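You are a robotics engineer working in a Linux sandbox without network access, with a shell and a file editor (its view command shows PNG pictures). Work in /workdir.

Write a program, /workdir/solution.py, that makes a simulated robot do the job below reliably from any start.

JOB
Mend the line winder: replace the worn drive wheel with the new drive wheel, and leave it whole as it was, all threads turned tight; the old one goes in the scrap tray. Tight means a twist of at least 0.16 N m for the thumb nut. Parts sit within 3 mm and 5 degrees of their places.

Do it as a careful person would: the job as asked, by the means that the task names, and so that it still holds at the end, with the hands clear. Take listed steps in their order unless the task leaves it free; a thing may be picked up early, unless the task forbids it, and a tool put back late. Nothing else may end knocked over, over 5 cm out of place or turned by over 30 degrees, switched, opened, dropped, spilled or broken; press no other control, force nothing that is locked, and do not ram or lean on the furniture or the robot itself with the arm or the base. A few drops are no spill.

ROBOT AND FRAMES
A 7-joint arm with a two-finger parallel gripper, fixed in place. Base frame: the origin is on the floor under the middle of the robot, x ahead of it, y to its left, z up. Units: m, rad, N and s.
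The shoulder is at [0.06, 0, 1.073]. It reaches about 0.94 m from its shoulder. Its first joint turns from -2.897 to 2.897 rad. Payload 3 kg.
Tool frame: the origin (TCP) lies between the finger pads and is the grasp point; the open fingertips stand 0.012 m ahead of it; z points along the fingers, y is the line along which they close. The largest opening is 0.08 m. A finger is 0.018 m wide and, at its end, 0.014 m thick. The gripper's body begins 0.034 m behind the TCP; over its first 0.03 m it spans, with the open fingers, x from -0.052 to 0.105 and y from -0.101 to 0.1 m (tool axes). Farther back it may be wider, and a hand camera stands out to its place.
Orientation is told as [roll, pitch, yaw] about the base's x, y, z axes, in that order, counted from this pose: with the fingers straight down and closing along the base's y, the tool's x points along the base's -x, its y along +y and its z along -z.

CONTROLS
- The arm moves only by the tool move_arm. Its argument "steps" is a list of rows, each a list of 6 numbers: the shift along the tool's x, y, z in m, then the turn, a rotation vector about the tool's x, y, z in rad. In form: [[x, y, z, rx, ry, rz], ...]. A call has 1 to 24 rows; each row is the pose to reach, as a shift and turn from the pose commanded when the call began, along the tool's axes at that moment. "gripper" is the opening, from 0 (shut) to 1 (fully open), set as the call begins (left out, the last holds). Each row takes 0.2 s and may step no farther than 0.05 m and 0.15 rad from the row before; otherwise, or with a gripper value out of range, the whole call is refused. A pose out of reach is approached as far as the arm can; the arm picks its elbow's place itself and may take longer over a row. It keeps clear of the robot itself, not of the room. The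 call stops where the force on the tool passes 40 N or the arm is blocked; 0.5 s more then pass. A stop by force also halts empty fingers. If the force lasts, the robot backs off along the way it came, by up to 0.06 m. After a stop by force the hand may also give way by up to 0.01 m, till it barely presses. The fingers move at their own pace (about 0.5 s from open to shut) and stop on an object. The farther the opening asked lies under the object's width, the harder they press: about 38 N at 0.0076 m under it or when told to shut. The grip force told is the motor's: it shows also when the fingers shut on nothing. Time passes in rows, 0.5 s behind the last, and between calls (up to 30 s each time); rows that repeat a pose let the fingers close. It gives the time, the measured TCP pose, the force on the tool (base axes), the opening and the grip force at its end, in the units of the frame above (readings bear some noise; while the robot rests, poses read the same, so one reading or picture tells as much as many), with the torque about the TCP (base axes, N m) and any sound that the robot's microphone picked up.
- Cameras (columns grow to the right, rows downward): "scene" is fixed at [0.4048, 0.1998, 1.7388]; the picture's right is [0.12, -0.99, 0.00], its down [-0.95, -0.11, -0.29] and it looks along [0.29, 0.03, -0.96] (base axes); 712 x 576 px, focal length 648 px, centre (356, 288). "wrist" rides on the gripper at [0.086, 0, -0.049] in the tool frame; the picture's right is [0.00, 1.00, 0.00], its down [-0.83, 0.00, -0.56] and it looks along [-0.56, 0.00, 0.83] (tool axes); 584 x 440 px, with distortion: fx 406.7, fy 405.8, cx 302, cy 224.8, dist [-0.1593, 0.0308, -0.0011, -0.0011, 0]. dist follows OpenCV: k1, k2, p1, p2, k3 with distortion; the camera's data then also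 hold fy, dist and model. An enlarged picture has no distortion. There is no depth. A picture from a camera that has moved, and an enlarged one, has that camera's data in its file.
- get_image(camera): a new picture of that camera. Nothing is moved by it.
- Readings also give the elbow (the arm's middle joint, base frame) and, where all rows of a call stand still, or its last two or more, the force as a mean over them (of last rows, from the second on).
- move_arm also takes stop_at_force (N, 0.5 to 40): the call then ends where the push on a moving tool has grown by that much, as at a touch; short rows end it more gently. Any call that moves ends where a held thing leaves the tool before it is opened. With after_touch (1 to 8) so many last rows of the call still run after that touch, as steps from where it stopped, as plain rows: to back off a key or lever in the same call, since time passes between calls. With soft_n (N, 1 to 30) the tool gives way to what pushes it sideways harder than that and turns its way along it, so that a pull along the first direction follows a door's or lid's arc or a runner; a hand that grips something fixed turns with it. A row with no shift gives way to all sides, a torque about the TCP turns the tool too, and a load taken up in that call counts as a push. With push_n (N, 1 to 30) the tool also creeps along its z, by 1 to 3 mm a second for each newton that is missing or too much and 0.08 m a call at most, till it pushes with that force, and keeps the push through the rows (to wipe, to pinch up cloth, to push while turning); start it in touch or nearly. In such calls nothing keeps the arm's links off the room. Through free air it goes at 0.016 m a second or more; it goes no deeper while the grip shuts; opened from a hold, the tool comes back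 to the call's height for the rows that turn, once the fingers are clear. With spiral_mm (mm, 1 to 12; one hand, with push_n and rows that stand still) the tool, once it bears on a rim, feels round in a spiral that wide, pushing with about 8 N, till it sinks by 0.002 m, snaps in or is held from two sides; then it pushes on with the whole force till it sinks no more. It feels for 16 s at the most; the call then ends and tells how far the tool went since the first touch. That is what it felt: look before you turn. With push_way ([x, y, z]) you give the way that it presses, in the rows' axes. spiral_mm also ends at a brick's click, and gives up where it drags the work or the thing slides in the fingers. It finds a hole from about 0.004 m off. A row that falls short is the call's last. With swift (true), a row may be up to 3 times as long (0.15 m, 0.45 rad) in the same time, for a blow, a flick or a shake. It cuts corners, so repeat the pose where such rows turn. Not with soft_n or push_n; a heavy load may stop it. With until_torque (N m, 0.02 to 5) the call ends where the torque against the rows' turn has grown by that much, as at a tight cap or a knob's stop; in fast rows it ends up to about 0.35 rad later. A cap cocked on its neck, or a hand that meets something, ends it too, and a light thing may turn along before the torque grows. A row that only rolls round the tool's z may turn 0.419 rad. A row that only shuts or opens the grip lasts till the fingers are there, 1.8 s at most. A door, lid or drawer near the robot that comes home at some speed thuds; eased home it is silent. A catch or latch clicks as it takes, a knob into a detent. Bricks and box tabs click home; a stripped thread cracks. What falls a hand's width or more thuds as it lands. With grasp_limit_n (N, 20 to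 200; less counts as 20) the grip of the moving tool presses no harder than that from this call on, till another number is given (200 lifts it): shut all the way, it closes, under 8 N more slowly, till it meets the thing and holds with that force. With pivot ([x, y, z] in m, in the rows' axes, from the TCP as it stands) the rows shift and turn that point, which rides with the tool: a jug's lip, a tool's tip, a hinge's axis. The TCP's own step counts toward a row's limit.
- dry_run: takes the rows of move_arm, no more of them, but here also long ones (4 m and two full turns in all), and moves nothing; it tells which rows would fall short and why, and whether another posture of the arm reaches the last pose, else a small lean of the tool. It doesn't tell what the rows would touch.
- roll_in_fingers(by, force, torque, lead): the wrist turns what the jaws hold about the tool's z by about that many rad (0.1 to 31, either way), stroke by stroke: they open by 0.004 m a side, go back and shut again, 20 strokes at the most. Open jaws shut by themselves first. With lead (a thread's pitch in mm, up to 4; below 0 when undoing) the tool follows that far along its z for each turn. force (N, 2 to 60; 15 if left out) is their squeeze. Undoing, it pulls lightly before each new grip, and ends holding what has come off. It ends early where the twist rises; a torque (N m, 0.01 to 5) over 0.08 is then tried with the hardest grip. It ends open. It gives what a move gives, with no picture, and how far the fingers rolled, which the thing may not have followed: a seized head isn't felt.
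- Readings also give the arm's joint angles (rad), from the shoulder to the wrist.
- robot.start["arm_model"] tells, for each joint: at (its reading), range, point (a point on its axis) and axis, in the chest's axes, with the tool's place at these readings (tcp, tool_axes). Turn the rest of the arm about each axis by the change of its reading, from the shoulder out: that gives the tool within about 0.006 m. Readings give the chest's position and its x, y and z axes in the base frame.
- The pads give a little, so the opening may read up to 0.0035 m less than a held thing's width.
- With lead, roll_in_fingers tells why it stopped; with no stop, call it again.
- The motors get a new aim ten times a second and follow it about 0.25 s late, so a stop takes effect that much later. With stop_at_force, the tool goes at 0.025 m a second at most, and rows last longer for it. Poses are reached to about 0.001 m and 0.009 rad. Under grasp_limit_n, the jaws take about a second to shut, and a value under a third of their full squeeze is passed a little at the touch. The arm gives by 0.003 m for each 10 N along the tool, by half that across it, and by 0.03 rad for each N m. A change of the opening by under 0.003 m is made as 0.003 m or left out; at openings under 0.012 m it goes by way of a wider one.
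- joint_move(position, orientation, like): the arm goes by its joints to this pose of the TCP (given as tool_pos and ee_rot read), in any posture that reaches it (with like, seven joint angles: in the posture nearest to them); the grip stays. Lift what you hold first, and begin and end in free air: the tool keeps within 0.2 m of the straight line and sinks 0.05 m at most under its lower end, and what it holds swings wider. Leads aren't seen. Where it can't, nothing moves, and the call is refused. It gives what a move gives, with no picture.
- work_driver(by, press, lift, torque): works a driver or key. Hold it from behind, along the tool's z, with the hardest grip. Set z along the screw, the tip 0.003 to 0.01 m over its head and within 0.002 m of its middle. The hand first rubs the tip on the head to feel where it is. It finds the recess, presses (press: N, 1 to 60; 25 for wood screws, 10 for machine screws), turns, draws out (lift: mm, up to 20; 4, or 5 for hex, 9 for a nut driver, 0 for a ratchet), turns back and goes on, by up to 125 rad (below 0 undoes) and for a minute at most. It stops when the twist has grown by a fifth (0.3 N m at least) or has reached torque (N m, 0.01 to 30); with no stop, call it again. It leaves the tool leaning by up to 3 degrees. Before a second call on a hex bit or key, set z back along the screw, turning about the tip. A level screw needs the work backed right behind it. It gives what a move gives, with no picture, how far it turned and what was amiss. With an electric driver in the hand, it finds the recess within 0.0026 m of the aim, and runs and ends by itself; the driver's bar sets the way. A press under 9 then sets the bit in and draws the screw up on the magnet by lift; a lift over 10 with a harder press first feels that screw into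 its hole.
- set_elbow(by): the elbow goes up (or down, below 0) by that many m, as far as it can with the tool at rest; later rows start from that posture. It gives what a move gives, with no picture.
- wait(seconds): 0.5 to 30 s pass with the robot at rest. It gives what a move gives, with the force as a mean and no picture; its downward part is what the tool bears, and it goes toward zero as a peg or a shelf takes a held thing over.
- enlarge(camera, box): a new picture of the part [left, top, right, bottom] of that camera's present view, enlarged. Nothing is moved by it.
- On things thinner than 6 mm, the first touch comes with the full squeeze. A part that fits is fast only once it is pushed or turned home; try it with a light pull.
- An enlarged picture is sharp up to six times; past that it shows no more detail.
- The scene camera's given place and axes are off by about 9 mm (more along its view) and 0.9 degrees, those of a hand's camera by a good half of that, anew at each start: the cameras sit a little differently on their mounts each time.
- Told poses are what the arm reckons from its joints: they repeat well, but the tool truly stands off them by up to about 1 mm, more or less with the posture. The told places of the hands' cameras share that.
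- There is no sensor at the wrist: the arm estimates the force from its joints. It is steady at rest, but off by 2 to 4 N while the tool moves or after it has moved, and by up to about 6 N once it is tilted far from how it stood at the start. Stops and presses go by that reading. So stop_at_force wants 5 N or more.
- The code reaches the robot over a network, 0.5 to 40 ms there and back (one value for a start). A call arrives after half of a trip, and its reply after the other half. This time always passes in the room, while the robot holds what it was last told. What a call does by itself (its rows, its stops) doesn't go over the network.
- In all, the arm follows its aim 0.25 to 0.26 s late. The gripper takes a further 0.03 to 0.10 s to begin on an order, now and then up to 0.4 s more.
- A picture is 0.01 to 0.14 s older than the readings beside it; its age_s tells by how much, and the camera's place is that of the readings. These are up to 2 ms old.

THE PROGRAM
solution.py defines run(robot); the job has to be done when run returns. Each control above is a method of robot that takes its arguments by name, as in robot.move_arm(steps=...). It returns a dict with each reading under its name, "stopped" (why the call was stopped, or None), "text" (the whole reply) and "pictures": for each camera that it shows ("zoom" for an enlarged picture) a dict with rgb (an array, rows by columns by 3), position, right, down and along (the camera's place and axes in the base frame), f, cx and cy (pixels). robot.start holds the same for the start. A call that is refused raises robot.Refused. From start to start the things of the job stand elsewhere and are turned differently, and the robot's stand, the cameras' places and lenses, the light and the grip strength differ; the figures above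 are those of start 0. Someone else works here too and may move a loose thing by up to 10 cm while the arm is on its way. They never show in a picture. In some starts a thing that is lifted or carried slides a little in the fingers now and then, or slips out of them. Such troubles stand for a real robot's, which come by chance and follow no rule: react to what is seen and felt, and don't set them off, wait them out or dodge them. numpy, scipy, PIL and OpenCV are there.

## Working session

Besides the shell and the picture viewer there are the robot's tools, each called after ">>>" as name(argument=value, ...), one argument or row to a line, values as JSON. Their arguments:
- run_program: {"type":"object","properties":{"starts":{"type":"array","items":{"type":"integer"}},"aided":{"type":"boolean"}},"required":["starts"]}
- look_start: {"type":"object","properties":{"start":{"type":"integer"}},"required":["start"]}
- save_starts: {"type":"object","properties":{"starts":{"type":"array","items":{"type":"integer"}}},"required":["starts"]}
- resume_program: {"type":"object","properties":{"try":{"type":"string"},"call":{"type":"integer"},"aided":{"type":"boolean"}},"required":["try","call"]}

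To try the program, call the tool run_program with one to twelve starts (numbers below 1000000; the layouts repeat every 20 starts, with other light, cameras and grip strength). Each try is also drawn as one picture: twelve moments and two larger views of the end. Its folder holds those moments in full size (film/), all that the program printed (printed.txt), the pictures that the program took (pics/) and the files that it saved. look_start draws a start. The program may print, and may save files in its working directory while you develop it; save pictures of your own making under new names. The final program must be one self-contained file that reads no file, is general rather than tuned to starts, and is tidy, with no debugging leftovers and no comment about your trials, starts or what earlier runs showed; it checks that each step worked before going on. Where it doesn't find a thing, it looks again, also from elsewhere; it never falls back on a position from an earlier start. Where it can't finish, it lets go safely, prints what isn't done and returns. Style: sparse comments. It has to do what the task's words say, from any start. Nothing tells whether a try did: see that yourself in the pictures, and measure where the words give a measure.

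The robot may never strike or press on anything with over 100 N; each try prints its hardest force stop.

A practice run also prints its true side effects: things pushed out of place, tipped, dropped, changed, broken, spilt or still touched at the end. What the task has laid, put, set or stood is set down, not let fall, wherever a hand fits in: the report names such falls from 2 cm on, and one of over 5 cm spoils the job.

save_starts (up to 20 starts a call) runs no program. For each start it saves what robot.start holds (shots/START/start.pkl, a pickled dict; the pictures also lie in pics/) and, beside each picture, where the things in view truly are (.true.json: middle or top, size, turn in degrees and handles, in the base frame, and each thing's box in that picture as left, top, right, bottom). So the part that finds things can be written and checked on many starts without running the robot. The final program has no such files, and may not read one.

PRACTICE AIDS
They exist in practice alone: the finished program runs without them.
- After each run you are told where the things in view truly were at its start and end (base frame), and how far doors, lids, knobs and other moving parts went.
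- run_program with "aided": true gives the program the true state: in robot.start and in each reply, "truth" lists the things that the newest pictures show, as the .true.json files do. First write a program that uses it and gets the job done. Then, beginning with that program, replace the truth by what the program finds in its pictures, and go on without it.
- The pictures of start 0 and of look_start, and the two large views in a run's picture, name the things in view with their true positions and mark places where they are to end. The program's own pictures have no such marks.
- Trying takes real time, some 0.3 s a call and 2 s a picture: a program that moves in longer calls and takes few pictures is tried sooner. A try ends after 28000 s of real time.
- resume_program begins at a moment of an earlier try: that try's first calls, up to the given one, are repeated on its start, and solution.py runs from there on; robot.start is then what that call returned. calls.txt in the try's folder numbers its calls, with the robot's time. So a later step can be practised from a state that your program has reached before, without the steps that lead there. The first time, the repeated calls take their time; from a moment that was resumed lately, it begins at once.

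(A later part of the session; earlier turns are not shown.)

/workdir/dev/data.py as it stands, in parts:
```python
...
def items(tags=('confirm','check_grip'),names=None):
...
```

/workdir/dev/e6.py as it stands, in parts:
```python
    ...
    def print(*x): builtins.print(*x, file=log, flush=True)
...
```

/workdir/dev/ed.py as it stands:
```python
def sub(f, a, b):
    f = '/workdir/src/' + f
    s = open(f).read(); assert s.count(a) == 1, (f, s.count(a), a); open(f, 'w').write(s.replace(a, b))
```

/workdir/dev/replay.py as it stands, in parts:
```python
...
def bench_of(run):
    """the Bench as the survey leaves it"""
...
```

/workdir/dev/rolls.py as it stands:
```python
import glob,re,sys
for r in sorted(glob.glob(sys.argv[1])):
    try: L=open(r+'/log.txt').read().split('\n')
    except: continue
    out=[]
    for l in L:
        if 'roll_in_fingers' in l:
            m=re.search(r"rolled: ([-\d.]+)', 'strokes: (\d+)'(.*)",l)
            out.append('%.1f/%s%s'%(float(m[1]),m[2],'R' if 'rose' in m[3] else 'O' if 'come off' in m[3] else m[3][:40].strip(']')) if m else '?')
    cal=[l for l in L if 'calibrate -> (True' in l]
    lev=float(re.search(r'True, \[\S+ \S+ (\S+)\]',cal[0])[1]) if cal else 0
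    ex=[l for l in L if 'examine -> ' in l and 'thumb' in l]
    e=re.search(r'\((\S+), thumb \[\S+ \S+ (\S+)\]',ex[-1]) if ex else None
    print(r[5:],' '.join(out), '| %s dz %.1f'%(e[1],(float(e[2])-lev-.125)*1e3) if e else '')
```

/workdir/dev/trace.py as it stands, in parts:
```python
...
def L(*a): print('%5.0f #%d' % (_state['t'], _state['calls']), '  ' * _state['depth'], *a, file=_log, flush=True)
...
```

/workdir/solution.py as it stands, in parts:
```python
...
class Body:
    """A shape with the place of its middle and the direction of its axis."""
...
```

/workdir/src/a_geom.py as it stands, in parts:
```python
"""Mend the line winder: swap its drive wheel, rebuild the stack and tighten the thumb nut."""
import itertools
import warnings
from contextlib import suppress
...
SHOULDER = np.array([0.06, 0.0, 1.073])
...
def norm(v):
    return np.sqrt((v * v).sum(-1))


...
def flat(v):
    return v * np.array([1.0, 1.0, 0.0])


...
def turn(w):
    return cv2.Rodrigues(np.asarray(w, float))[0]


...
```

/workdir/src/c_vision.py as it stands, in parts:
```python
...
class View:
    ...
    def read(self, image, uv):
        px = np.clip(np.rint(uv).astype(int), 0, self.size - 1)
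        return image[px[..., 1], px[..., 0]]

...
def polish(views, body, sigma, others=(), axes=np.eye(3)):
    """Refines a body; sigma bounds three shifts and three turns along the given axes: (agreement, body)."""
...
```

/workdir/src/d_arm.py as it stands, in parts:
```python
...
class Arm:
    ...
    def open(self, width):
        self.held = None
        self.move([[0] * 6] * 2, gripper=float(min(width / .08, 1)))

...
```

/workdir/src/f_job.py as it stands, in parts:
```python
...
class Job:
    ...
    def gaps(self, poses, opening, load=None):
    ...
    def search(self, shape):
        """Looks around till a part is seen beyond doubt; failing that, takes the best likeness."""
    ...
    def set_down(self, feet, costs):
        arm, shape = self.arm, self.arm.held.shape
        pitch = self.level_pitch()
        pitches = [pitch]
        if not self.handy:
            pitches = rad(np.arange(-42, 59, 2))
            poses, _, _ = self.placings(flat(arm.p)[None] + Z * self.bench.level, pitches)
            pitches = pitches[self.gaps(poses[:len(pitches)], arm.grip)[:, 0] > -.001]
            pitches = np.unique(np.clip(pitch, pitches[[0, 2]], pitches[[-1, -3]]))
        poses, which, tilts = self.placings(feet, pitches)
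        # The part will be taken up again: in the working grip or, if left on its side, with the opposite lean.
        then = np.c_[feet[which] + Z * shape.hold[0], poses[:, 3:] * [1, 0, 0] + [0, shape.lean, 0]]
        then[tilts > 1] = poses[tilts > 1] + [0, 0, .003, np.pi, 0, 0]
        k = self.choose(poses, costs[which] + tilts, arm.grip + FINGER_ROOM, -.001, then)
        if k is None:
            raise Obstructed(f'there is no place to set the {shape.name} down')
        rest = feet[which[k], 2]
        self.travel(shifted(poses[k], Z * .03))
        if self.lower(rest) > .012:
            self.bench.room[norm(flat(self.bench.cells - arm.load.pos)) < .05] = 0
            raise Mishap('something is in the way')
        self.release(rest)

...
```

```bash
cd /workdir; grep -h " GRIP " runs/0*/log.txt | awk '{print $NF}' | sort -n | awk '{a[NR]=$1} END{print NR, a[1],a[2],a[3],a[int(NR/2)],a[NR-1],a[NR]}'; python3 dev/rolls.py 'runs/02[46]*' | cut -c1-200
python3 - <<'E'
import ast,glob,re,collections
src=''.join(open(f).read() for f in sorted(glob.glob('src/*.py')))
t=ast.parse(src); names=collections.Counter(re.findall(r'[A-Za-z_]\w*',src))
print('once:',sorted(n for n in names if names[n]==1 and any((isinstance(x,(ast.FunctionDef,ast.ClassDef)) and x.name==n) or (isinstance(x,ast.Name) and x.id==n and isinstance(x.ctx,ast.Store)) or (isinstance(x,ast.alias) and x.name==n) or (isinstance(x,ast.Attribute) and x.attr==n and isinstance(x.ctx,ast.Store)) for x in ast.walk(t))))
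for f in ast.walk(t):
    if isinstance(f,ast.FunctionDef):
        loads={x.id for x in ast.walk(f) if isinstance(x,ast.Name) and isinstance(x.ctx,ast.Load)}
        st={x.id for x in ast.walk(f) if isinstance(x,ast.Name) and isinstance(x.ctx,ast.Store)}|{a.arg for a in f.args.args}
        u=st-loads-{'_','self'}
        if u: print(f.name,u)
E
grep -n "axes" src/*.py | grep -v "axes_of" | cut -c1-150
```

```text
76 33.5 33.5 33.7 39.3 44.9 45.0
024_start224 -15.7/6 -15.7/6 -9.4/4O 18.0/7 15.7/6 3.6/4R 0.0/2R | 0.7976 dz 0.1
024_start240 -15.2/6 -15.9/6 -15.6/6 18.5/7 15.7/6 3.2/4R 0.0/2R | 0.8448 dz 0.6
024_start241 -15.5/6 -15.7/6 -9.4/4O 18.7/7 15.7/6 2.4/3R 0.0/2R | 0.7900 dz -0.8
024_start243 -15.5/6 -15.7/6 -9.4/4O 18.7/7 15.7/6 2.4/3R 0.0/2R | 0.7488 dz -0.1
024_start245 -15.5/6 -15.7/6 -9.4/4O 18.9/7 15.7/6 2.4/3R 0.0/2R | 0.7110 dz -1.5
024_start247 -15.2/6 -15.9/6 -9.4/4O 18.5/7 15.7/6 3.2/4R 0.0/2R | 0.7754 dz 1.1
024_start248 -15.5/6 -15.7/6 -9.4/4O 18.7/7 15.7/6 3.1/4R 0.0/2R | 0.8043 dz -0.8
024_start250 -15.7/6 -15.7/6 -9.4/4O 18.7/7 15.7/6 2.4/3R 0.0/2R | 0.7393 dz -0.3
024_start251 -15.5/6 -15.7/6 -9.4/4O 18.5/7 15.7/6 3.5/4R 0.0/2R | 0.7919 dz 0.5
024_start254 -15.5/6 -15.7/6 -9.4/4O 18.7/7 15.7/6 2.4/3R 0.0/2R | 0.8051 dz 0.6
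024_start256 -15.0/6 -15.9/6 -9.4/4O 18.3/7 15.7/6 3.5/4R 0.0/2R | 0.7906 dz 0.6
024_start259 -15.2/6 -15.9/6 -9.4/4O | 0.7412 dz -110.2
026_start241 -15.5/6 -15.7/6 -12.6/5O 18.7/7 15.7/6 2.4/3R 0.0/2R | 0.7964 dz 0.3
026_start251 -15.5/6 -15.7/6 -9.4/4O 18.5/7 15.7/6 3.3/4R 0.0/2R | 0.8034 dz -0.2
026_start262 -15.2/6 -15.9/6 -9.4/4O 18.3/7 15.7/6 3.6/4R 0.0/2R | 0.7758 dz 0.2
026_start264 -15.7/6 -15.5/6 -9.4/4O 18.9/7 15.7/6 2.3/3R 0.0/2R | 0.7904 dz 0.0
026_start266 -15.2/6 -15.9/6 -12.6/5O 18.5/7 15.7/6 3.2/4R 0.0/2R | 0.7629 dz -0.5
026_start269 -15.5/6 -15.7/6 -9.4/4O 18.7/7 15.7/6 3.2/4R 0.0/2R | 0.7927 dz 0.5
026_start272 -15.4/6 -15.9/6 -12.6/5O 18.5/7 15.7/6 3.2/4R 0.5/2R | 0.6995 dz -1.1
026_start273 -15.5/6 -15.7/6 -12.6/5O 18.5/7 15.7/6 3.3/4R 0.0/2R | 0.7780 dz -0.4
026_start274 -15.5/6 -15.7/6 -9.4/4O 18.7/7 15.7/6 3.2/4R 0.0/2R | 0.8177 dz 0.0
026_start275 -15.2/6 -15.9/6 -10.6/6 -5.0/3 18.3/7 15.7/6 3.6/4R 0.0/2R | 0.7736 dz -0.2
026_start277 -15.5/6 -15.7/6 -9.4/4O 18.7/7 15.7/6 3.4/4R 0.0/2R | 0.7606 dz -0.2
026_start278 -15.7/6 -15.7/6 -9.4/4O 18.9/7 15.7/6 2.4/3R 0.0/2R | 0.7635 dz 0.5
once: ['itertools', 'numpy', 'run']
src/a_geom.py:70:def grid(*axes):
src/a_geom.py:71:    return np.stack(np.meshgrid(*axes, indexing='ij'), -1).reshape(-1, len(axes)).astype(float)
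src/a_geom.py:88:    """The tool's axes for [yaw, pitch, roll]."""
src/c_vision.py:242:def polish(views, body, sigma, others=(), axes=np.eye(3)):
src/c_vision.py:243:    """Refines a body; sigma bounds three shifts and three turns along the given axes: (agreement, body)."""
src/c_vision.py:245:        return [Body(body.shape, body.pos + axes @ x[:3], turn(axes @ x[3:]) @ body.axis)]
src/c_vision.py:251:def match(views, guesses, shifts, sigma, others=(), axes=np.eye(3), tries=3):
src/c_vision.py:254:    return max((polish(views, body, sigma, others, axes) for _, body in rough[:tries]), key=lambda m: m[0])
src/f_job.py:175:        axes = [Z, *heading(around(12))] + ([] if shape.two_way else [-Z])
src/f_job.py:183:                guesses = [Body(shape, place, axis).set_on(ground) for axis in axes]
src/f_job.py:199:        axes = [Z, -Z, *(heading(a) * np.sin(tilt) + Z * np.cos(tilt) for tilt, a in grid(tilts, around(12)))]
src/f_job.py:200:        guesses = [guess] + [Body(shape, guess.pos, axis) for axis in axes]
```

```bash
cd /workdir; python3 - <<'E'
exec(open('dev/ed.py').read())
sub('a_geom.py', "import itertools\n", "")
sub('c_vision.py', '''def polish(views, body, sigma, others=(), axes=np.eye(3)):
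    """Refines a body; sigma bounds three shifts and three turns along the given axes: (agreement, body)."""
    def build(x):
        return [Body(body.shape, body.pos + axes @ x[:3], turn(axes @ x[3:]) @ body.axis)]
''', '''def polish(views, body, sigma, others=()):
    """Refines a body; sigma bounds its three shifts and three turns: (agreement, body)."""
    def build(x):
        return [Body(body.shape, body.pos + x[:3], turn(x[3:]) @ body.axis)]
''')
sub('c_vision.py', "others=(), axes=np.eye(3), tries=3):", "others=(), tries=3):")
sub('c_vision.py', "polish(views, body, sigma, others, axes) for", "polish(views, body, sigma, others) for")
sub('f_job.py', '''            pitches = pitches[self.gaps(poses[:len(pitches)], arm.grip)[:, 0] > -.001]
            pitches = np.unique(np.clip(pitch, pitches[[0, 2]], pitches[[-1, -3]]))
''', '''            over_bench = self.gaps(poses[:len(pitches)], arm.grip)[:, 0]
            pitches = pitches[over_bench >= min(-.001, over_bench.max())]
            pitches = np.unique(np.clip(pitch, pitches[:3][[0, -1]], pitches[-3:][[-1, 0]]))
''')
E
grep -n "match(\|polish(" src/*.py | cut -c1-170; cat src/*.py > solution.py; python3 -c "import runpy; print(runpy.run_path('solution.py')['run'])"; grep -n "open(\|pickle\|truth\|print(" solution.py | cut -c1-140; grep -n "#" solution.py | grep -v -- "-----" | cut -c1-170; awk 'length>122' solution.py; wc -l solution.py; cp solution.py dev/final_a.py
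```

```text
src/c_vision.py:242:def polish(views, body, sigma, others=()):
src/c_vision.py:251:def match(views, guesses, shifts, sigma, others=(), tries=3):
src/c_vision.py:254:    return max((polish(views, body, sigma, others) for _, body in rough[:tries]), key=lambda m: m[0])
src/c_vision.py:282:            found.append(polish([view], guess, [.02, .02, .02, 0, 0, 0]))
src/f_job.py:184:                found.append(match([view], guesses, grid(span(.022, .002), span(.022, .002), [0]),
src/f_job.py:186:            found.append(match([view], [standing(shape, bench.spindle)], grid([0], [0], np.arange(0, .02, .002)),
src/f_job.py:203:        _, body = match(views, guesses, shifts, sigma, others, tries=6)
src/f_job.py:204:        _, body = polish(views, body, sigma, others)
src/f_job.py:205:        ends = [polish(views, settled(end), [.002, .002, .0007, .02, .02, .05], others) for end in (body, body.reversed)]
src/f_job.py:235:        score, body = match([self.arm.look()], [body], grid(span(.012, .001), span(.012, .001), [0]),
src/f_job.py:247:        kept = polish(views, arm.load, sigma, others)
src/f_job.py:248:        slid = match(views, guesses, grid([0], [0], span(.002, .0005)), sigma, others)
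<function run at 0x7f671a57afc0>
620:            self.open(self.grip + .01)      # the empty fingers may have shut on the spindle
658:    def open(self, width):
1153:        arm.open(opening)
1161:            arm.open(opening)
1169:            arm.open(opening)
1187:        arm.open(arm.grip + FINGER_ROOM)
1311:                print(f'Trying again: {reason}.')
1343:                print(f'Making room: {reason}.')
1367:        print('The line winder is mended.')
1369:        print(f'Giving up: {reason}. Not done: {", ".join(step[0] for step in job.steps)}.')
14:YAW_MIDDLE, YAW_SWING = .785, 2.72      # the wrist's range, counted from the arm's bearing
109:    solids: list                                # (radius, from, to)
110:    rings: list = field(default_factory=list)   # (radius, height) of its edges
112:    skin: list = field(default_factory=list)    # (radius, height) where the paint shows
113:    seat: float = 0.0                           # underside above the bench when assembled
114:    hold: tuple = ()                            # height of the TCP and width, in the working grip
115:    waist: tuple = ()                           # middle and width of the part to grip when it has toppled
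116:    lean: float = 0.0                           # pitch of the tool in the working grip
117:    two_way: bool = False                       # both ends are alike
208:# The spindle stands far above spool and wheel: the tool leans, so that it passes between palm and camera.
239:WOOD = np.array([.17, -.31])        # log red/green and log blue/green of the bench
620:            self.open(self.grip + .01)      # the empty fingers may have shut on the spindle
820:# Turn from the arm's bearing, pitch and height over the spindle's tip.
829:        self.access = None      # the yaw at which the leaning hand got at the spindle
867:        near = np.maximum(.7 - norm(flat(poses[:, :3] - SHOULDER)), 0)      # there the wrist cannot bend far back
1220:        # The part will be taken up again: in the working grip or, if left on its side, with the opposite lean.
1371 solution.py
```

>>> run_program(
  starts=[300,301,302,303,304,305,306,307,308,309,310,311],
)

```text
start 300: the program ran to its end; ended at 760 s after 252 calls; force stops 0; side effects: none; picture: runs/027_start300/film.png
truly, at the start (base frame, m): new drive wheel middle [0.895, 0.111, 0.753], turned -135.0 degrees; wound spool middle [0.739, 0.301, 0.821], turned -45.0 degrees; clamp disc middle [0.739, 0.301, 0.852], turned -45.0 degrees; thumb nut middle [0.739, 0.301, 0.865], turned -45.0 degrees; worn drive wheel middle [0.739, 0.301, 0.783], turned -45.0 degrees; scrap top [0.502, 0.495, 0.744], turned -45.0 degrees; scrap tray middle [0.502, 0.495, 0.752], turned -45.0 degrees
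truly, at the end (base frame, m): new drive wheel middle [0.739, 0.3, 0.783], turned 22.0 degrees; wound spool middle [0.74, 0.3, 0.821], turned -4.0 degrees; clamp disc middle [0.739, 0.301, 0.852], turned 164.0 degrees; thumb nut middle [0.739, 0.301, 0.865], turned 127.0 degrees; worn drive wheel middle [0.501, 0.494, 0.757], turned -27.0 degrees; scrap top [0.502, 0.495, 0.744], turned -45.0 degrees; leaflet middle [0.877, 0.602, 0.873], turned -35.0 degrees; scrap tray middle [0.502, 0.495, 0.752], turned -45.0 degrees
truly, parts that move: brown mailer left inner wall turns from 90 (shut) to 0 (open) degrees: -0 at the start, -0 to -0 on the way, -0 at the end
The line winder is mended.

start 301: the program ran to its end; ended at 705 s after 252 calls; force stops 0; side effects: none; picture: runs/027_start301/film.png
truly, at the start (base frame, m): new drive wheel middle [0.825, 0.054, 0.753], turned 24.0 degrees; wound spool middle [0.704, 0.265, 0.821], turned -45.0 degrees; clamp disc middle [0.704, 0.265, 0.852], turned -45.0 degrees; thumb nut middle [0.704, 0.265, 0.865], turned -45.0 degrees; worn drive wheel middle [0.704, 0.265, 0.783], turned -45.0 degrees; scrap top [0.467, 0.46, 0.744], turned -45.0 degrees
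truly, at the end (base frame, m): new drive wheel middle [0.703, 0.265, 0.783], turned 168.0 degrees; wound spool middle [0.704, 0.266, 0.821], turned 80.0 degrees; clamp disc middle [0.703, 0.265, 0.852], turned 10.0 degrees; thumb nut middle [0.704, 0.265, 0.865], turned 130.0 degrees; worn drive wheel middle [0.467, 0.459, 0.757], turned -70.0 degrees; scrap top [0.467, 0.46, 0.744], turned -45.0 degrees; leaflet middle [0.799, 0.429, 0.873], turned -44.0 degrees; scrap tray middle [0.467, 0.46, 0.752], turned -45.0 degrees
truly, parts that move: brown mailer left inner wall turns from 90 (shut) to 0 (open) degrees: -0 at the start, -0 to -0 on the way, -0 at the end
The line winder is mended.

start 302: the program ran to its end; ended at 728 s after 251 calls; force stops 0; side effects: none; picture: runs/027_start302/film.png
truly, at the start (base frame, m): new drive wheel middle [0.876, 0.098, 0.753], turned 3.0 degrees; wound spool middle [0.81, 0.23, 0.821], turned -45.0 degrees; clamp disc middle [0.81, 0.23, 0.852], turned -45.0 degrees; thumb nut middle [0.81, 0.23, 0.865], turned -45.0 degrees; worn drive wheel middle [0.81, 0.23, 0.783], turned -45.0 degrees; scrap top [0.573, 0.424, 0.744], turned -45.0 degrees
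truly, at the end (base frame, m): new drive wheel middle [0.809, 0.23, 0.783], turned -24.0 degrees; wound spool middle [0.809, 0.229, 0.821], turned 15.0 degrees; clamp disc middle [0.81, 0.23, 0.852], turned -110.0 degrees; thumb nut middle [0.81, 0.23, 0.865], turned -70.0 degrees; worn drive wheel middle [0.573, 0.425, 0.757], turned -70.0 degrees; scrap top [0.573, 0.424, 0.744], turned -45.0 degrees; leaflet middle [0.921, 0.492, 0.873], turned -51.0 degrees; scrap tray middle [0.573, 0.424, 0.752], turned -45.0 degrees
The line winder is mended.

start 303: the program ran to its end; ended at 686 s after 246 calls; force stops 0; side effects: none; picture: runs/027_start303/film.png
truly, at the start (base frame, m): new drive wheel middle [0.477, 0.551, 0.753], turned -114.0 degrees; wound spool middle [0.315, 0.583, 0.821], turned -45.0 degrees; clamp disc middle [0.315, 0.583, 0.852], turned -45.0 degrees; thumb nut middle [0.315, 0.583, 0.865], turned -45.0 degrees; worn drive wheel middle [0.315, 0.583, 0.783], turned -45.0 degrees; scrap top [0.078, 0.778, 0.744], turned -45.0 degrees; card of kite line middle [0.566, 0.247, 0.748], turned 41.0 degrees
truly, at the end (base frame, m): new drive wheel middle [0.314, 0.583, 0.783], turned -149.0 degrees; wound spool middle [0.314, 0.583, 0.821], turned 12.0 degrees; clamp disc middle [0.315, 0.583, 0.852], turned 36.0 degrees; thumb nut middle [0.315, 0.583, 0.865], turned 168.0 degrees; worn drive wheel middle [0.077, 0.778, 0.757], turned 10.0 degrees; scrap top [0.078, 0.778, 0.744], turned -45.0 degrees; leaflet middle [0.35, 0.854, 0.873], turned -39.0 degrees; scrap tray middle [0.078, 0.778, 0.752], turned -45.0 degrees
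The line winder is mended.

start 304: the program ran to its end; ended at 702 s after 253 calls; force stops 0; side effects: none; picture: runs/027_start304/film.png
truly, at the start (base frame, m): new drive wheel middle [0.739, -0.014, 0.753], turned 135.0 degrees; wound spool middle [0.704, 0.124, 0.821], turned -45.0 degrees; clamp disc middle [0.704, 0.124, 0.852], turned -45.0 degrees; thumb nut middle [0.704, 0.124, 0.865], turned -45.0 degrees; worn drive wheel middle [0.704, 0.124, 0.783], turned -45.0 degrees; scrap top [0.467, 0.318, 0.744], turned -45.0 degrees; scrap tray middle [0.467, 0.318, 0.752], turned -45.0 degrees
truly, at the end (base frame, m): new drive wheel middle [0.703, 0.124, 0.783], turned 145.0 degrees; wound spool middle [0.703, 0.124, 0.821], turned 70.0 degrees; clamp disc middle [0.704, 0.124, 0.852], turned -13.0 degrees; thumb nut middle [0.704, 0.124, 0.865], turned -59.0 degrees; leaflet middle [0.849, 0.362, 0.873], turned -42.0 degrees; scrap tray middle [0.467, 0.318, 0.752], turned -45.0 degrees
The line winder is mended.

start 305: the program ran to its end; ended at 601 s after 276 calls; force stops 0; side effects: lw spool on the floor; picture: runs/027_start305/film.png
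truly, at the start (base frame, m): new drive wheel middle [0.757, 0.164, 0.753], turned -57.0 degrees; wound spool middle [0.668, 0.23, 0.821], turned -45.0 degrees; clamp disc middle [0.668, 0.23, 0.852], turned -45.0 degrees; thumb nut middle [0.668, 0.23, 0.865], turned -45.0 degrees; worn drive wheel middle [0.668, 0.23, 0.783], turned -45.0 degrees; scrap top [0.431, 0.424, 0.744], turned -45.0 degrees; scrap tray middle [0.431, 0.424, 0.752], turned -45.0 degrees
truly, at the end (base frame, m): new drive wheel middle [0.668, 0.23, 0.783], turned -44.0 degrees; clamp disc middle [0.782, 0.244, 0.746], turned -95.0 degrees; thumb nut middle [0.682, 0.116, 0.747], turned -30.0 degrees; worn drive wheel middle [0.431, 0.424, 0.757], turned -47.0 degrees; scrap top [0.431, 0.424, 0.744], turned -45.0 degrees; leaflet middle [0.886, 0.408, 0.873], turned -60.0 degrees
truly, parts that move: brown mailer left inner wall turns from 90 (shut) to 0 (open) degrees: -0 at the start, -0 to -0 on the way, -0 at the end; brown mailer left wall top turns from 90 (shut) to 0 (open) degrees: -0 at the start, -0 to -0 on the way, -0 at the end; brown mailer left outer wall turns from 90 (shut) to 0 (open) degrees: -0 at the start, -0 to -0 on the way, -0 at the end; brown mailer left front ear turns from 90 (shut) to 0 (open) degrees: -0 at the start, -0 to -0 on the way, -0 at the end; brown mailer left back ear turns from 90 (shut) to 0 (open) degrees: 0 at the start, 0 to 0 on the way, 0 at the end; brown mailer back wall turns from 90 (shut) to 0 (open) degrees: -0 at the start, -0 to -0 on the way, -0 at the end; brown mailer left lid wing turns from 90 (shut) to 0 (open) degrees: 0 at the start, 0 to 0 on the way, 0 at the end
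Trying again: the wound spool slipped from the fingers.
Giving up: the wound spool was not found. Not done: put the wound spool on, put the clamp disc on, turn the thumb nut tight.

start 306: the program ran to its end; ended at 785 s after 271 calls; force stops 0; side effects: none; picture: runs/027_start306/film.png
truly, at the start (base frame, m): new drive wheel middle [0.811, -0.008, 0.753], turned -60.0 degrees; wound spool middle [0.81, 0.159, 0.821], turned -45.0 degrees; clamp disc middle [0.81, 0.159, 0.852], turned -45.0 degrees; thumb nut middle [0.81, 0.159, 0.865], turned -45.0 degrees; worn drive wheel middle [0.81, 0.159, 0.783], turned -45.0 degrees; scrap top [0.573, 0.354, 0.744], turned -45.0 degrees
truly, at the end (base frame, m): new drive wheel middle [0.809, 0.159, 0.783], turned -43.0 degrees; wound spool middle [0.809, 0.16, 0.821], turned -90.0 degrees; clamp disc middle [0.81, 0.159, 0.852], turned -27.0 degrees; thumb nut middle [0.81, 0.159, 0.865], turned 152.0 degrees; worn drive wheel middle [0.573, 0.353, 0.757], turned -20.0 degrees; scrap top [0.573, 0.354, 0.744], turned -45.0 degrees; leaflet middle [0.914, 0.483, 0.873], turned -52.0 degrees; scrap tray middle [0.573, 0.354, 0.752], turned -45.0 degrees
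truly, parts that move: brown mailer left inner wall turns from 90 (shut) to 0 (open) degrees: -0 at the start, -0 to -0 on the way, -0 at the end
The line winder is mended.

start 307: the program ran to its end; ended at 707 s after 244 calls; force stops 0; side effects: none; picture: runs/027_start307/film.png
truly, at the start (base frame, m): new drive wheel middle [0.925, 0.076, 0.753], turned 43.0 degrees; wound spool middle [0.774, 0.194, 0.821], turned -45.0 degrees; clamp disc middle [0.774, 0.194, 0.852], turned -45.0 degrees; thumb nut middle [0.774, 0.194, 0.865], turned -45.0 degrees; worn drive wheel middle [0.774, 0.194, 0.783], turned -45.0 degrees; scrap top [0.537, 0.389, 0.744], turned -45.0 degrees
truly, at the end (base frame, m): new drive wheel middle [0.774, 0.195, 0.783], turned 38.0 degrees; wound spool middle [0.775, 0.195, 0.821], turned -1.0 degrees; clamp disc middle [0.774, 0.194, 0.852], turned -127.0 degrees; thumb nut middle [0.774, 0.194, 0.865], turned -40.0 degrees; worn drive wheel middle [0.537, 0.389, 0.757], turned -20.0 degrees; scrap top [0.538, 0.389, 0.744], turned -45.0 degrees; leaflet middle [0.988, 0.448, 0.873], turned -30.0 degrees; scrap tray middle [0.538, 0.389, 0.752], turned -45.0 degrees
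truly, parts that move: brown mailer left inner wall turns from 90 (shut) to 0 (open) degrees: -0 at the start, -0 to -0 on the way, -0 at the end
The line winder is mended.

start 308: the program ran to its end; ended at 748 s after 299 calls; force stops 0; side effects: none; picture: runs/027_start308/film.png
truly, at the start (base frame, m): new drive wheel middle [0.805, 0.077, 0.753], turned -48.0 degrees; wound spool middle [0.668, 0.23, 0.821], turned -45.0 degrees; clamp disc middle [0.668, 0.23, 0.852], turned -45.0 degrees; thumb nut middle [0.668, 0.23, 0.865], turned -45.0 degrees; worn drive wheel middle [0.668, 0.23, 0.783], turned -45.0 degrees; scrap top [0.431, 0.424, 0.744], turned -45.0 degrees
truly, at the end (base frame, m): new drive wheel middle [0.669, 0.23, 0.783], turned -42.0 degrees; wound spool middle [0.668, 0.229, 0.821], turned 105.0 degrees; clamp disc middle [0.668, 0.229, 0.852], turned -55.0 degrees; thumb nut middle [0.668, 0.23, 0.865], turned 120.0 degrees; leaflet middle [0.876, 0.445, 0.873], turned -32.0 degrees; scrap tray middle [0.431, 0.424, 0.752], turned -45.0 degrees
truly, parts that move: brown mailer left inner wall turns from 90 (shut) to 0 (open) degrees: -0 at the start, -0 to -0 on the way, -0 at the end; brown mailer left lid wing turns from 90 (shut) to 0 (open) degrees: 0 at the start, 0 to 0 on the way, 0 at the end
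Trying again: the new drive wheel is not where it was.
Trying again: the wound spool does not go down the spindle.
The line winder is mended.

start 309: the program ran to its end; ended at 732 s after 274 calls; force stops 0; side effects: none; picture: runs/027_start309/film.png
truly, at the start (base frame, m): new drive wheel middle [0.706, 0.045, 0.753], turned 13.0 degrees; wound spool middle [0.704, 0.194, 0.821], turned -45.0 degrees; clamp disc middle [0.704, 0.194, 0.852], turned -45.0 degrees; thumb nut middle [0.704, 0.194, 0.865], turned -45.0 degrees; worn drive wheel middle [0.704, 0.194, 0.783], turned -45.0 degrees; scrap top [0.467, 0.389, 0.744], turned -45.0 degrees; scrap tray middle [0.467, 0.389, 0.752], turned -45.0 degrees
truly, at the end (base frame, m): new drive wheel middle [0.703, 0.195, 0.783], turned 170.0 degrees; wound spool middle [0.703, 0.194, 0.821], turned -64.0 degrees; clamp disc middle [0.704, 0.195, 0.852], turned 2.0 degrees; thumb nut middle [0.704, 0.194, 0.865], turned -145.0 degrees; leaflet middle [0.913, 0.471, 0.873], turned -37.0 degrees; scrap tray middle [0.467, 0.389, 0.752], turned -45.0 degrees
truly, parts that move: brown mailer left inner wall turns from 90 (shut) to 0 (open) degrees: -0 at the start, -0 to -0 on the way, -0 at the end
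Trying again: the new drive wheel slipped from the fingers.
The line winder is mended.

start 310: the program ran to its end; ended at 678 s after 243 calls; force stops 0; side effects: none; picture: runs/027_start310/film.png
truly, at the start (base frame, m): new drive wheel middle [0.806, 0.105, 0.753], turned 119.0 degrees; wound spool middle [0.633, 0.194, 0.821], turned -45.0 degrees; clamp disc middle [0.633, 0.194, 0.852], turned -45.0 degrees; thumb nut middle [0.633, 0.194, 0.865], turned -45.0 degrees; worn drive wheel middle [0.633, 0.194, 0.783], turned -45.0 degrees; scrap top [0.396, 0.389, 0.744], turned -45.0 degrees; scrap tray middle [0.396, 0.389, 0.752], turned -45.0 degrees
truly, at the end (base frame, m): new drive wheel middle [0.633, 0.194, 0.783], turned -18.0 degrees; wound spool middle [0.632, 0.194, 0.821], turned -82.0 degrees; clamp disc middle [0.633, 0.194, 0.852], turned -55.0 degrees; thumb nut middle [0.633, 0.194, 0.865], turned -34.0 degrees; worn drive wheel middle [0.396, 0.389, 0.757], turned -20.0 degrees; scrap top [0.396, 0.389, 0.744], turned -45.0 degrees; leaflet middle [0.724, 0.539, 0.873], turned -30.0 degrees; scrap tray middle [0.396, 0.389, 0.752], turned -45.0 degrees
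The line winder is mended.

start 311: the program ran to its end; ended at 717 s after 252 calls; force stops 0; side effects: none; picture: runs/027_start311/film.png
truly, at the start (base frame, m): new drive wheel middle [0.856, 0.107, 0.753], turned 142.0 degrees; wound spool middle [0.739, 0.23, 0.821], turned -45.0 degrees; clamp disc middle [0.739, 0.23, 0.852], turned -45.0 degrees; thumb nut middle [0.739, 0.23, 0.865], turned -45.0 degrees; worn drive wheel middle [0.739, 0.23, 0.783], turned -45.0 degrees; scrap top [0.502, 0.424, 0.744], turned -45.0 degrees
truly, at the end (base frame, m): new drive wheel middle [0.739, 0.229, 0.783], turned 106.0 degrees; wound spool middle [0.739, 0.23, 0.821], turned 136.0 degrees; clamp disc middle [0.739, 0.23, 0.852], turned -54.0 degrees; thumb nut middle [0.739, 0.23, 0.865], turned -45.0 degrees; worn drive wheel middle [0.503, 0.424, 0.757], turned -20.0 degrees; scrap top [0.502, 0.424, 0.744], turned -45.0 degrees; leaflet middle [0.788, 0.499, 0.873], turned -46.0 degrees; scrap tray middle [0.502, 0.424, 0.752], turned -45.0 degrees
The line winder is mended.
```

View /workdir/runs/027_start305/film.png

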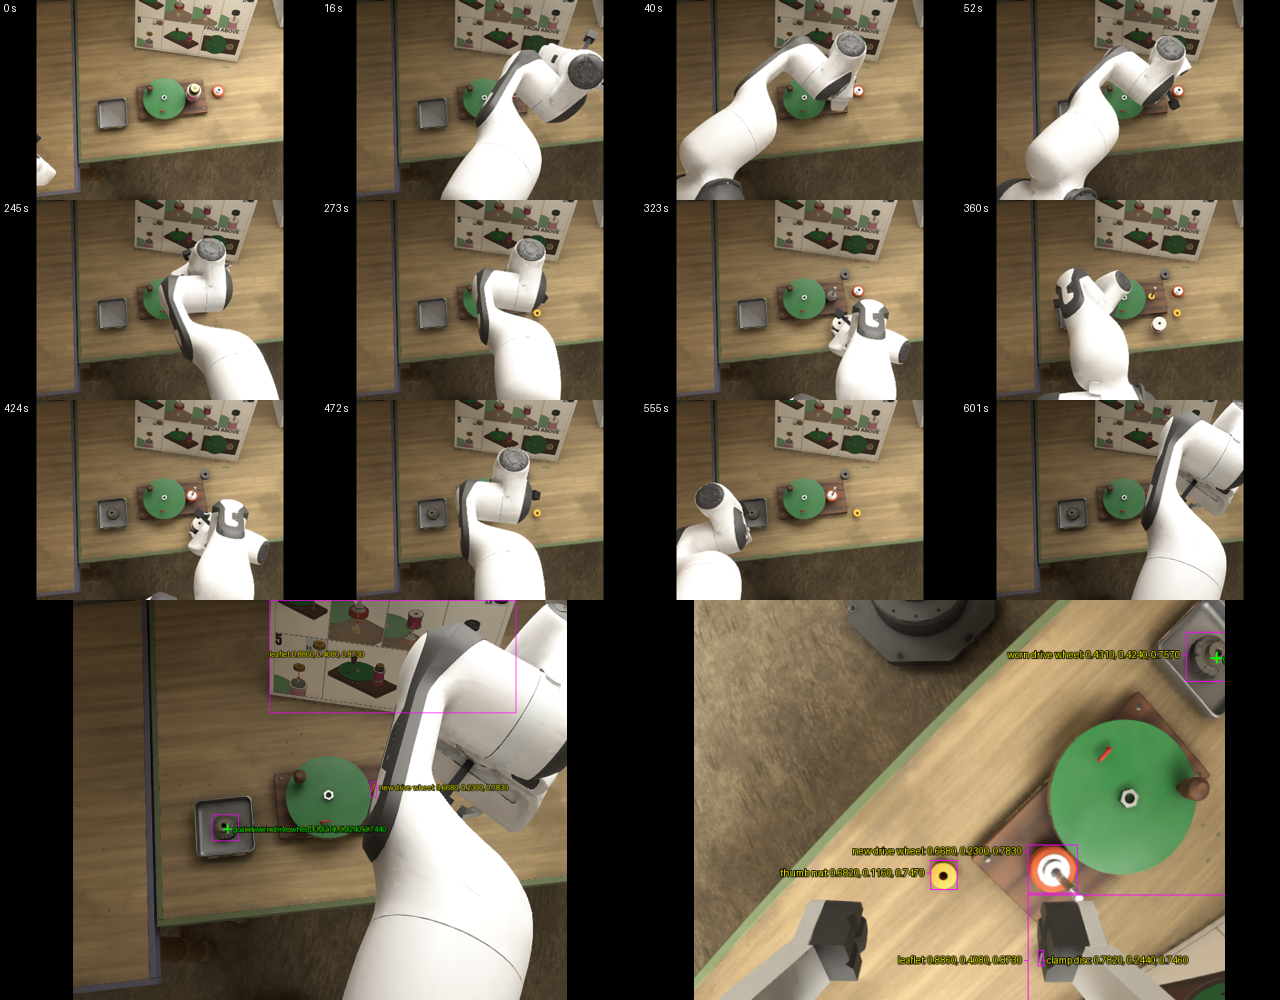

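```bash
cd /workdir; ls runs/027_start305/pics | grep png | tr '\n' ' '; echo; sed -n 150,200p runs/027_start305/calls.txt | tr '\n' ';'; cat dev/last.py
```

```text
000_scene.png 000_wrist.png 004_wrist.png 006_wrist.png 009_wrist.png 011_wrist.png 013_wrist.png 016_wrist.png 018_wrist.png 020_wrist.png 023_wrist.png 025_wrist.png 031_wrist.png 035_wrist.png 052_wrist.png 062_wrist.png 066_wrist.png 070_wrist.png 077_wrist.png 086_wrist.png 090_wrist.png 094_wrist.png 101_wrist.png 111_wrist.png 115_wrist.png 119_wrist.png 124_wrist.png 129_wrist.png 138_wrist.png 141_wrist.png 145_wrist.png 150_wrist.png 156_wrist.png 159_wrist.png 171_wrist.png 176_wrist.png 180_wrist.png 186_wrist.png 193_wrist.png 196_wrist.png 199_wrist.png 204_wrist.png 208_wrist.png 211_wrist.png 214_wrist.png 219_wrist.png 222_wrist.png 226_wrist.png 229_wrist.png 233_wrist.png 236_wrist.png 239_wrist.png 242_wrist.png 245_wrist.png 248_wrist.png 253_wrist.png 256_wrist.png 260_wrist.png 263_wrist.png 267_wrist.png 270_wrist.png 274_wrist.png 277_wrist.png 280_wrist.png 284_wrist.png 287_wrist.png 290_wrist.png 294_wrist.png 298_wrist.png 301_wrist.png 
150 407.1 s move_arm;151 409.4 s move_arm;152 409.4 s get_image;153 409.8 s dry_run;154 410.9 s move_arm;155 414.1 s move_arm;156 417.0 s move_arm;157 417.0 s get_image;158 418.1 s move_arm;159 419.1 s move_arm;160 421.4 s move_arm;161 421.4 s get_image;162 422.5 s move_arm;163 424.4 s move_arm;164 425.8 s move_arm;165 427.1 s move_arm;166 427.1 s get_image;167 427.5 s dry_run;168 429.4 s move_arm;169 430.7 s move_arm;170 431.7 s move_arm;171 431.9 s dry_run;172 433.8 s move_arm;173 433.8 s get_image;174 434.4 s dry_run;175 437.9 s move_arm;176 437.9 s get_image;177 438.1 s dry_run;178 440.6 s move_arm;179 440.7 s get_image;180 442.4 s dry_run;181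 446.8 s move_arm;182 451.2 s move_arm;183 451.3 s get_image;184 451.5 s dry_run;185 455.3 s move_arm;186 458.8 s move_arm;187 458.8 s get_image;188 460.3 s dry_run;189 464.7 s move_arm;190 464.7 s get_image;191 465.2 s dry_run;192 468.4 s move_arm;193 468.4 s get_image;194 468.6 s dry_run;195 472.2 s move_arm;196 475.5 s move_arm;197 475.5 s get_image;198 477.3 s dry_run;199 479.9 s move_arm;200 479.9 s get_image;exec(open('dev/data.py').read().split('M={')[0]); exec('def shots'+open('dev/data.py').read().split('def shots')[1].split('def items')[0])
import sys
ims=[]
for a in sys.argv[1:]:
    r,k=a.split(':'); S=shots('runs/'+r)
    s,f=S[int(k)] if int(k)<0 else [x for x in S if x[0]['call']>=int(k)][0]
    ims.append(np.array(Image.open(f).convert('RGB')))
sheet(ims,2)
```

```bash
cd /workdir; cat > dev/t25.py <<'E'
import glob,re,numpy as np
rows=[]
for r in sorted(glob.glob('runs/0[12]*')):
    try: L=open(r+'/log.txt').read().split('\n')
    except: continue
    cal=[l for l in L if 'calibrate -> (True' in l]
    if not cal: continue
    m=re.search(r'True, \[(.*?)\], \[(.*?)\]',cal[0]); sp,cr=(np.array(m[k].split(),float) for k in (1,2))
    a=(cr-sp)/np.linalg.norm(cr-sp); b=np.cross(a,[0,0,1]); b*=np.sign(b@sp)
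    last=-9
    for i,l in enumerate(L):
        p=None
        if 'DROP' in l:
            m=re.search(r"DROP \(?'?(\w+).*? from \[(.*?)\]",l)
            if m: name,p,kind=m[1],np.array(m[2].split(),float),'forced'
        elif 'RAISED' in l and 'slipped' in l and i>last+3:
            at=[x for x in L[max(i-3,0):i] if '! move_arm' in x]
            if at: name,p,kind=l.split('the ')[1].split()[0],np.array(re.search(r'move_arm \[(.*?)\]',at[-1])[1].split(','),float),'real'
        if p is None: continue
        last=i
        e=[x for x in L[i:] if 'search -> ' in x or 'search RAISED' in x]
        q=re.search(r'-> (\w+) \[(.*?)\] tilt (\d+)',e[0]) if e else None
        d=p-sp
        if np.hypot(d[0],d[1])<.012: continue
        where='board' if -.055-.02<d@a<.205+.02 and abs(d@b)<.065+.02 else 'bench'
        rows.append((name,where,d[2],(np.linalg.norm((np.array(q[2].split(),float)-p)[:2]),int(q[3])) if q else (9,0),kind,r[5:]))
for name in ('wound','thumb','new','worn','clamp'):
    for where in ('bench','board'):
        print(name,where,'  '.join('%d:%d/%d%s'%(x[2]*100,x[3][0]*100,x[3][1],'*' if x[4]=='real' else '') for x in sorted(rows,key=lambda x:x[2]) if x[0]==name and x[1]==where))
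E
python3 dev/t25.py
```

```text
wound bench 7:6/0  8:3/0  9:2/0  10:2/89  10:5/90*  11:10/90  12:5/0  13:3/0  15:0/90  16:2/90  17:900/0  17:9/90  17:900/0  17:900/0  17:5/0  17:0/0
wound board 17:14/0  17:900/0  17:11/89  18:31/65  18:900/0
thumb bench 3:0/0*  4:0/0*  4:0/0  4:0/0  4:0/0  4:3/180*  5:0/0  5:0/0  6:0/0  6:0/0  6:0/0*  7:0/0  8:0/0*  8:0/0*  8:1/0*  8:0/0  9:1/0*  9:2/0*  9:0/0  9:5/180*  9:8/180*  10:0/90*  10:0/0  11:0/0*  11:0/0*  12:4/0*  12:0/0  12:2/180*  12:0/0  13:35/67  13:0/0  13:0/0  13:0/0  13:0/0  14:0/0  14:0/0  14:0/0  14:5/0*  15:0/0  15:0/0  15:0/0
thumb board 12:8/180*  13:2/0*  15:18/0  15:6/0  15:0/0  15:900/0  15:7/0  15:0/0  15:1/180  15:17/180  15:0/2  15:9/180  15:900/0  15:0/0  15:9/180  16:3/0  16:14/90*  16:0/0
new bench 5:0/0  7:1/0  12:0/0  13:3/180  14:0/0  15:0/0  16:2/140  16:0/0  16:0/0  16:0/22  16:0/0  18:11/179  18:900/0  18:2/0*  18:5/0*
new board 16:0/0  16:12/0  18:17/0
worn bench 8:0/0  9:0/0  9:0/0  10:0/0  12:0/0  12:0/0  15:0/0  16:0/0  16:2/115  16:0/45  16:2/180  16:0/0
worn board 16:4/180  16:0/0  16:0/0  16:13/0  16:0/0  16:0/0  16:1/0  16:8/0  16:0/0  16:10/90  16:0/0  16:13/180  16:13/0  16:0/0  16:0/0
clamp bench 4:0/0  6:0/0  6:0/0  8:0/0  9:0/0  9:0/0  12:0/0  15:0/0  15:0/0  15:0/0  15:0/0  15:0/0
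clamp board 15:0/0  15:6/0  15:2/0  15:4/0  15:7/0  15:8/0  15:0/0  15:2/0
```

```bash
cd /workdir; cat > dev/t26.py <<'E'
exec(open('dev/replay.py').read())
seen={}
for run in sorted(glob.glob('runs/02[046]_*'))[::-1]:
    k=int(run.split('start')[1])%20
    if k in seen: continue
    job=bench_of(run); B=job.bench; seen[k]=B
    log=open(run+'/log.txt').read()
    out=[]
    for n in ('thumb','clamp','wound','new'):
        m=re.findall(r'pick %s \[(.*?)\]'%n,log)
        p=np.array(m[-1].split(),float); d=p-B.spindle
        i=norm(flat(B.cells-p)).argmin()
        out.append('%s u%4d v%4d edge%3d reach%3d'%(n[:3],d@B.along*1e3,d@B.back*1e3,B.inland.ravel()[i]*1e3,(.88-norm(flat(p-SHOULDER)))*1e3))
    print('%2d r%.2f front%.2f'%(k,norm(flat(B.spindle-SHOULDER)),B.spindle@B.back-B.front),' | '.join(out),flush=True)
import pickle
pickle.dump({k:dict(B.__dict__,parts=None,fixtures=[(b.shape.name,b.pos) for b in B.fixtures],obstacles=None,crank=B.crank.pos,board=None,tray=None,card=None) for k,B in seen.items()},open('dev/benches.pkl','wb'))
E
(ulimit -v 3500000; python3 dev/t26.py)
```

```text
18 r0.66 front0.20 thu u-109 v -10 edge180 reach164 | cla u-110 v  70 edge200 reach102 | wou u-192 v -28 edge160 reach120 | new u -67 v-122 edge 65 reach275
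17 r0.70 front0.20 thu u -90 v  30 edge206 reach118 | cla u-110 v -48 edge139 reach176 | wou u-169 v  30 edge182 reach 77 | new u -89 v-116 edge 75 reach244
15 r0.75 front0.20 thu u -89 v -48 edge139 reach101 | cla u  49 v-109 edge 80 reach241 | wou u-170 v -70 edge120 reach 56 | new u -35 v-118 edge 70 reach189
14 r0.67 front0.20 thu u -90 v  50 edge195 reach117 | cla u -90 v -49 edge139 reach200 | wou u -30 v-109 edge 80 reach284 | new u-169 v -66 edge125 reach162
13 r0.72 front0.20 thu u -91 v -49 edge139 reach159 | cla u -10 v-109 edge 80 reach254 | wou u-169 v -48 edge139 reach111 | new u-290 v -89 edge100 reach 58
12 r0.72 front0.20 thu u -89 v -49 edge139 reach160 | cla u-110 v  11 edge199 reach 98 | wou u-169 v -29 edge160 reach 96 | new u -53 v-127 edge 65 reach245
 9 r0.67 front0.20 thu u -98 v  -3 edge185 reach158 | cla u   9 v 110 edge169 reach112 | wou u-168 v  31 edge175 reach 88 | new u-106 v-103 edge 85 reach232
 6 r0.77 front0.20 thu u -91 v -50 edge139 reach 98 | cla u -10 v-110 edge 80 reach196 | wou u-150 v  31 edge189 reach -1 | new u-119 v-116 edge 75 reach128
 4 r0.66 front0.20 thu u -89 v  50 edge215 reach131 | cla u -30 v 110 edge150 reach115 | wou u  76 v-117 edge 75 reach364 | new u-122 v -72 edge115 reach200
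 2 r0.78 front0.20 thu u -69 v -89 edge100 reach134 | cla u   9 v-109 edge 80 reach196 | wou u 110 v-128 edge 60 reach260 | new u-139 v -45 edge145 reach 57
11 r0.72 front0.20 thu u -90 v -49 edge139 reach160 | cla u -90 v  30 edge220 reach 92 | wou u  -9 v-109 edge 80 reach254 | new u-169 v  -3 edge185 reach 76
 1 r0.70 front0.20 thu u -89 v -49 edge139 reach187 | cla u-110 v  10 edge189 reach125 | wou u -10 v-109 edge 80 reach278 | new u-235 v -63 edge125 reach113Traceback (most recent call last):
  File "/workdir/dev/t26.py", line 11, in <module>
    p=np.array(m[-1].split(),float); d=p-B.spindle
               ~^^^^
IndexError: list index out of range
```

```bash
cd /workdir; sed -n 165,215p runs/027_start308/calls.txt | awk '{printf "%s %s %s; ", $1,$2,substr($4,1,4)}'; echo; ls runs/027_start308/pics | grep png | tr '\n' ' ' | sed 's/_wrist.png//g'; echo; grep -c get_image runs/027_start308/calls.txt; grep -n get_image runs/027_start308/calls.txt | awk '{printf "%s ", $1}' | sed 's/[0-9]*://g'
```

```text
165 419.1 move; 166 421.4 move; 167 421.4 get_; 168 421.7 dry_; 169 422.8 move; 170 425.1 move; 171 425.1 get_; 172 426.2 move; 173 427.1 move; 174 429.2 move; 175 429.2 get_; 176 430.3 move; 177 431.2 move; 178 433.2 move; 179 434.5 move; 180 435.8 move; 181 435.8 get_; 182 436.1 dry_; 183 439.6 move; 184 439.6 get_; 185 440.7 move; 186 441.7 move; 187 442.6 move; 188 444.5 move; 189 445.7 move; 190 462.9 move; 191 464.3 move; 192 465.3 move; 193 465.3 get_; 194 467.3 move; 195 467.7 dry_; 196 471.4 move; 197 472.9 move; 198 475.1 move; 199 476.2 move; 200 476.2 get_; 201 477.6 move; 202 479.1 move; 203 479.1 get_; 204 479.3 dry_; 205 480.2 move; 206 481.3 move; 207 481.3 get_; 208 482.4 move; 209 483.3 move; 210 485.6 move; 211 485.6 get_; 212 486.7 move; 213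 488.6 move; 214 489.9 move; 215 491.2 move; 
000_scene.png 000 004 006 009 011 013 016 018 020 023 025 031 035 051 060 064 067 074 083 087 091 098 108 112 116 121 127 136 139 144 149 153 156 159 163 167 174 177 187 191 195 201 205 215 222 225 229 233 239 242 252 257 261 267 270 281 285 289 295 298 309 324 327 
62
3 5 7 9 11 13 15 17 19 21 25 29 41 49 53 56 62 70 74 78 84 93 97 101 105 111 119 122 127 131 135 138 141 145 149 155 158 167 171 175 181 184 193 200 203 207 211 216 219 229 233 237 243 246 256 260 264 270 273 283 295 298 
```

```bash
cd /workdir; python3 - <<'E'
import cv2,numpy as np
ims=[cv2.imread(f'runs/027_start308/pics/{k:03d}_wrist.png') for k in (195,201,205,215,222,242)]
cv2.imwrite('pics/a308.png',np.vstack([np.hstack(ims[:3]),np.hstack(ims[3:])])[::1,::1])
E
```

```text
(no output)
```

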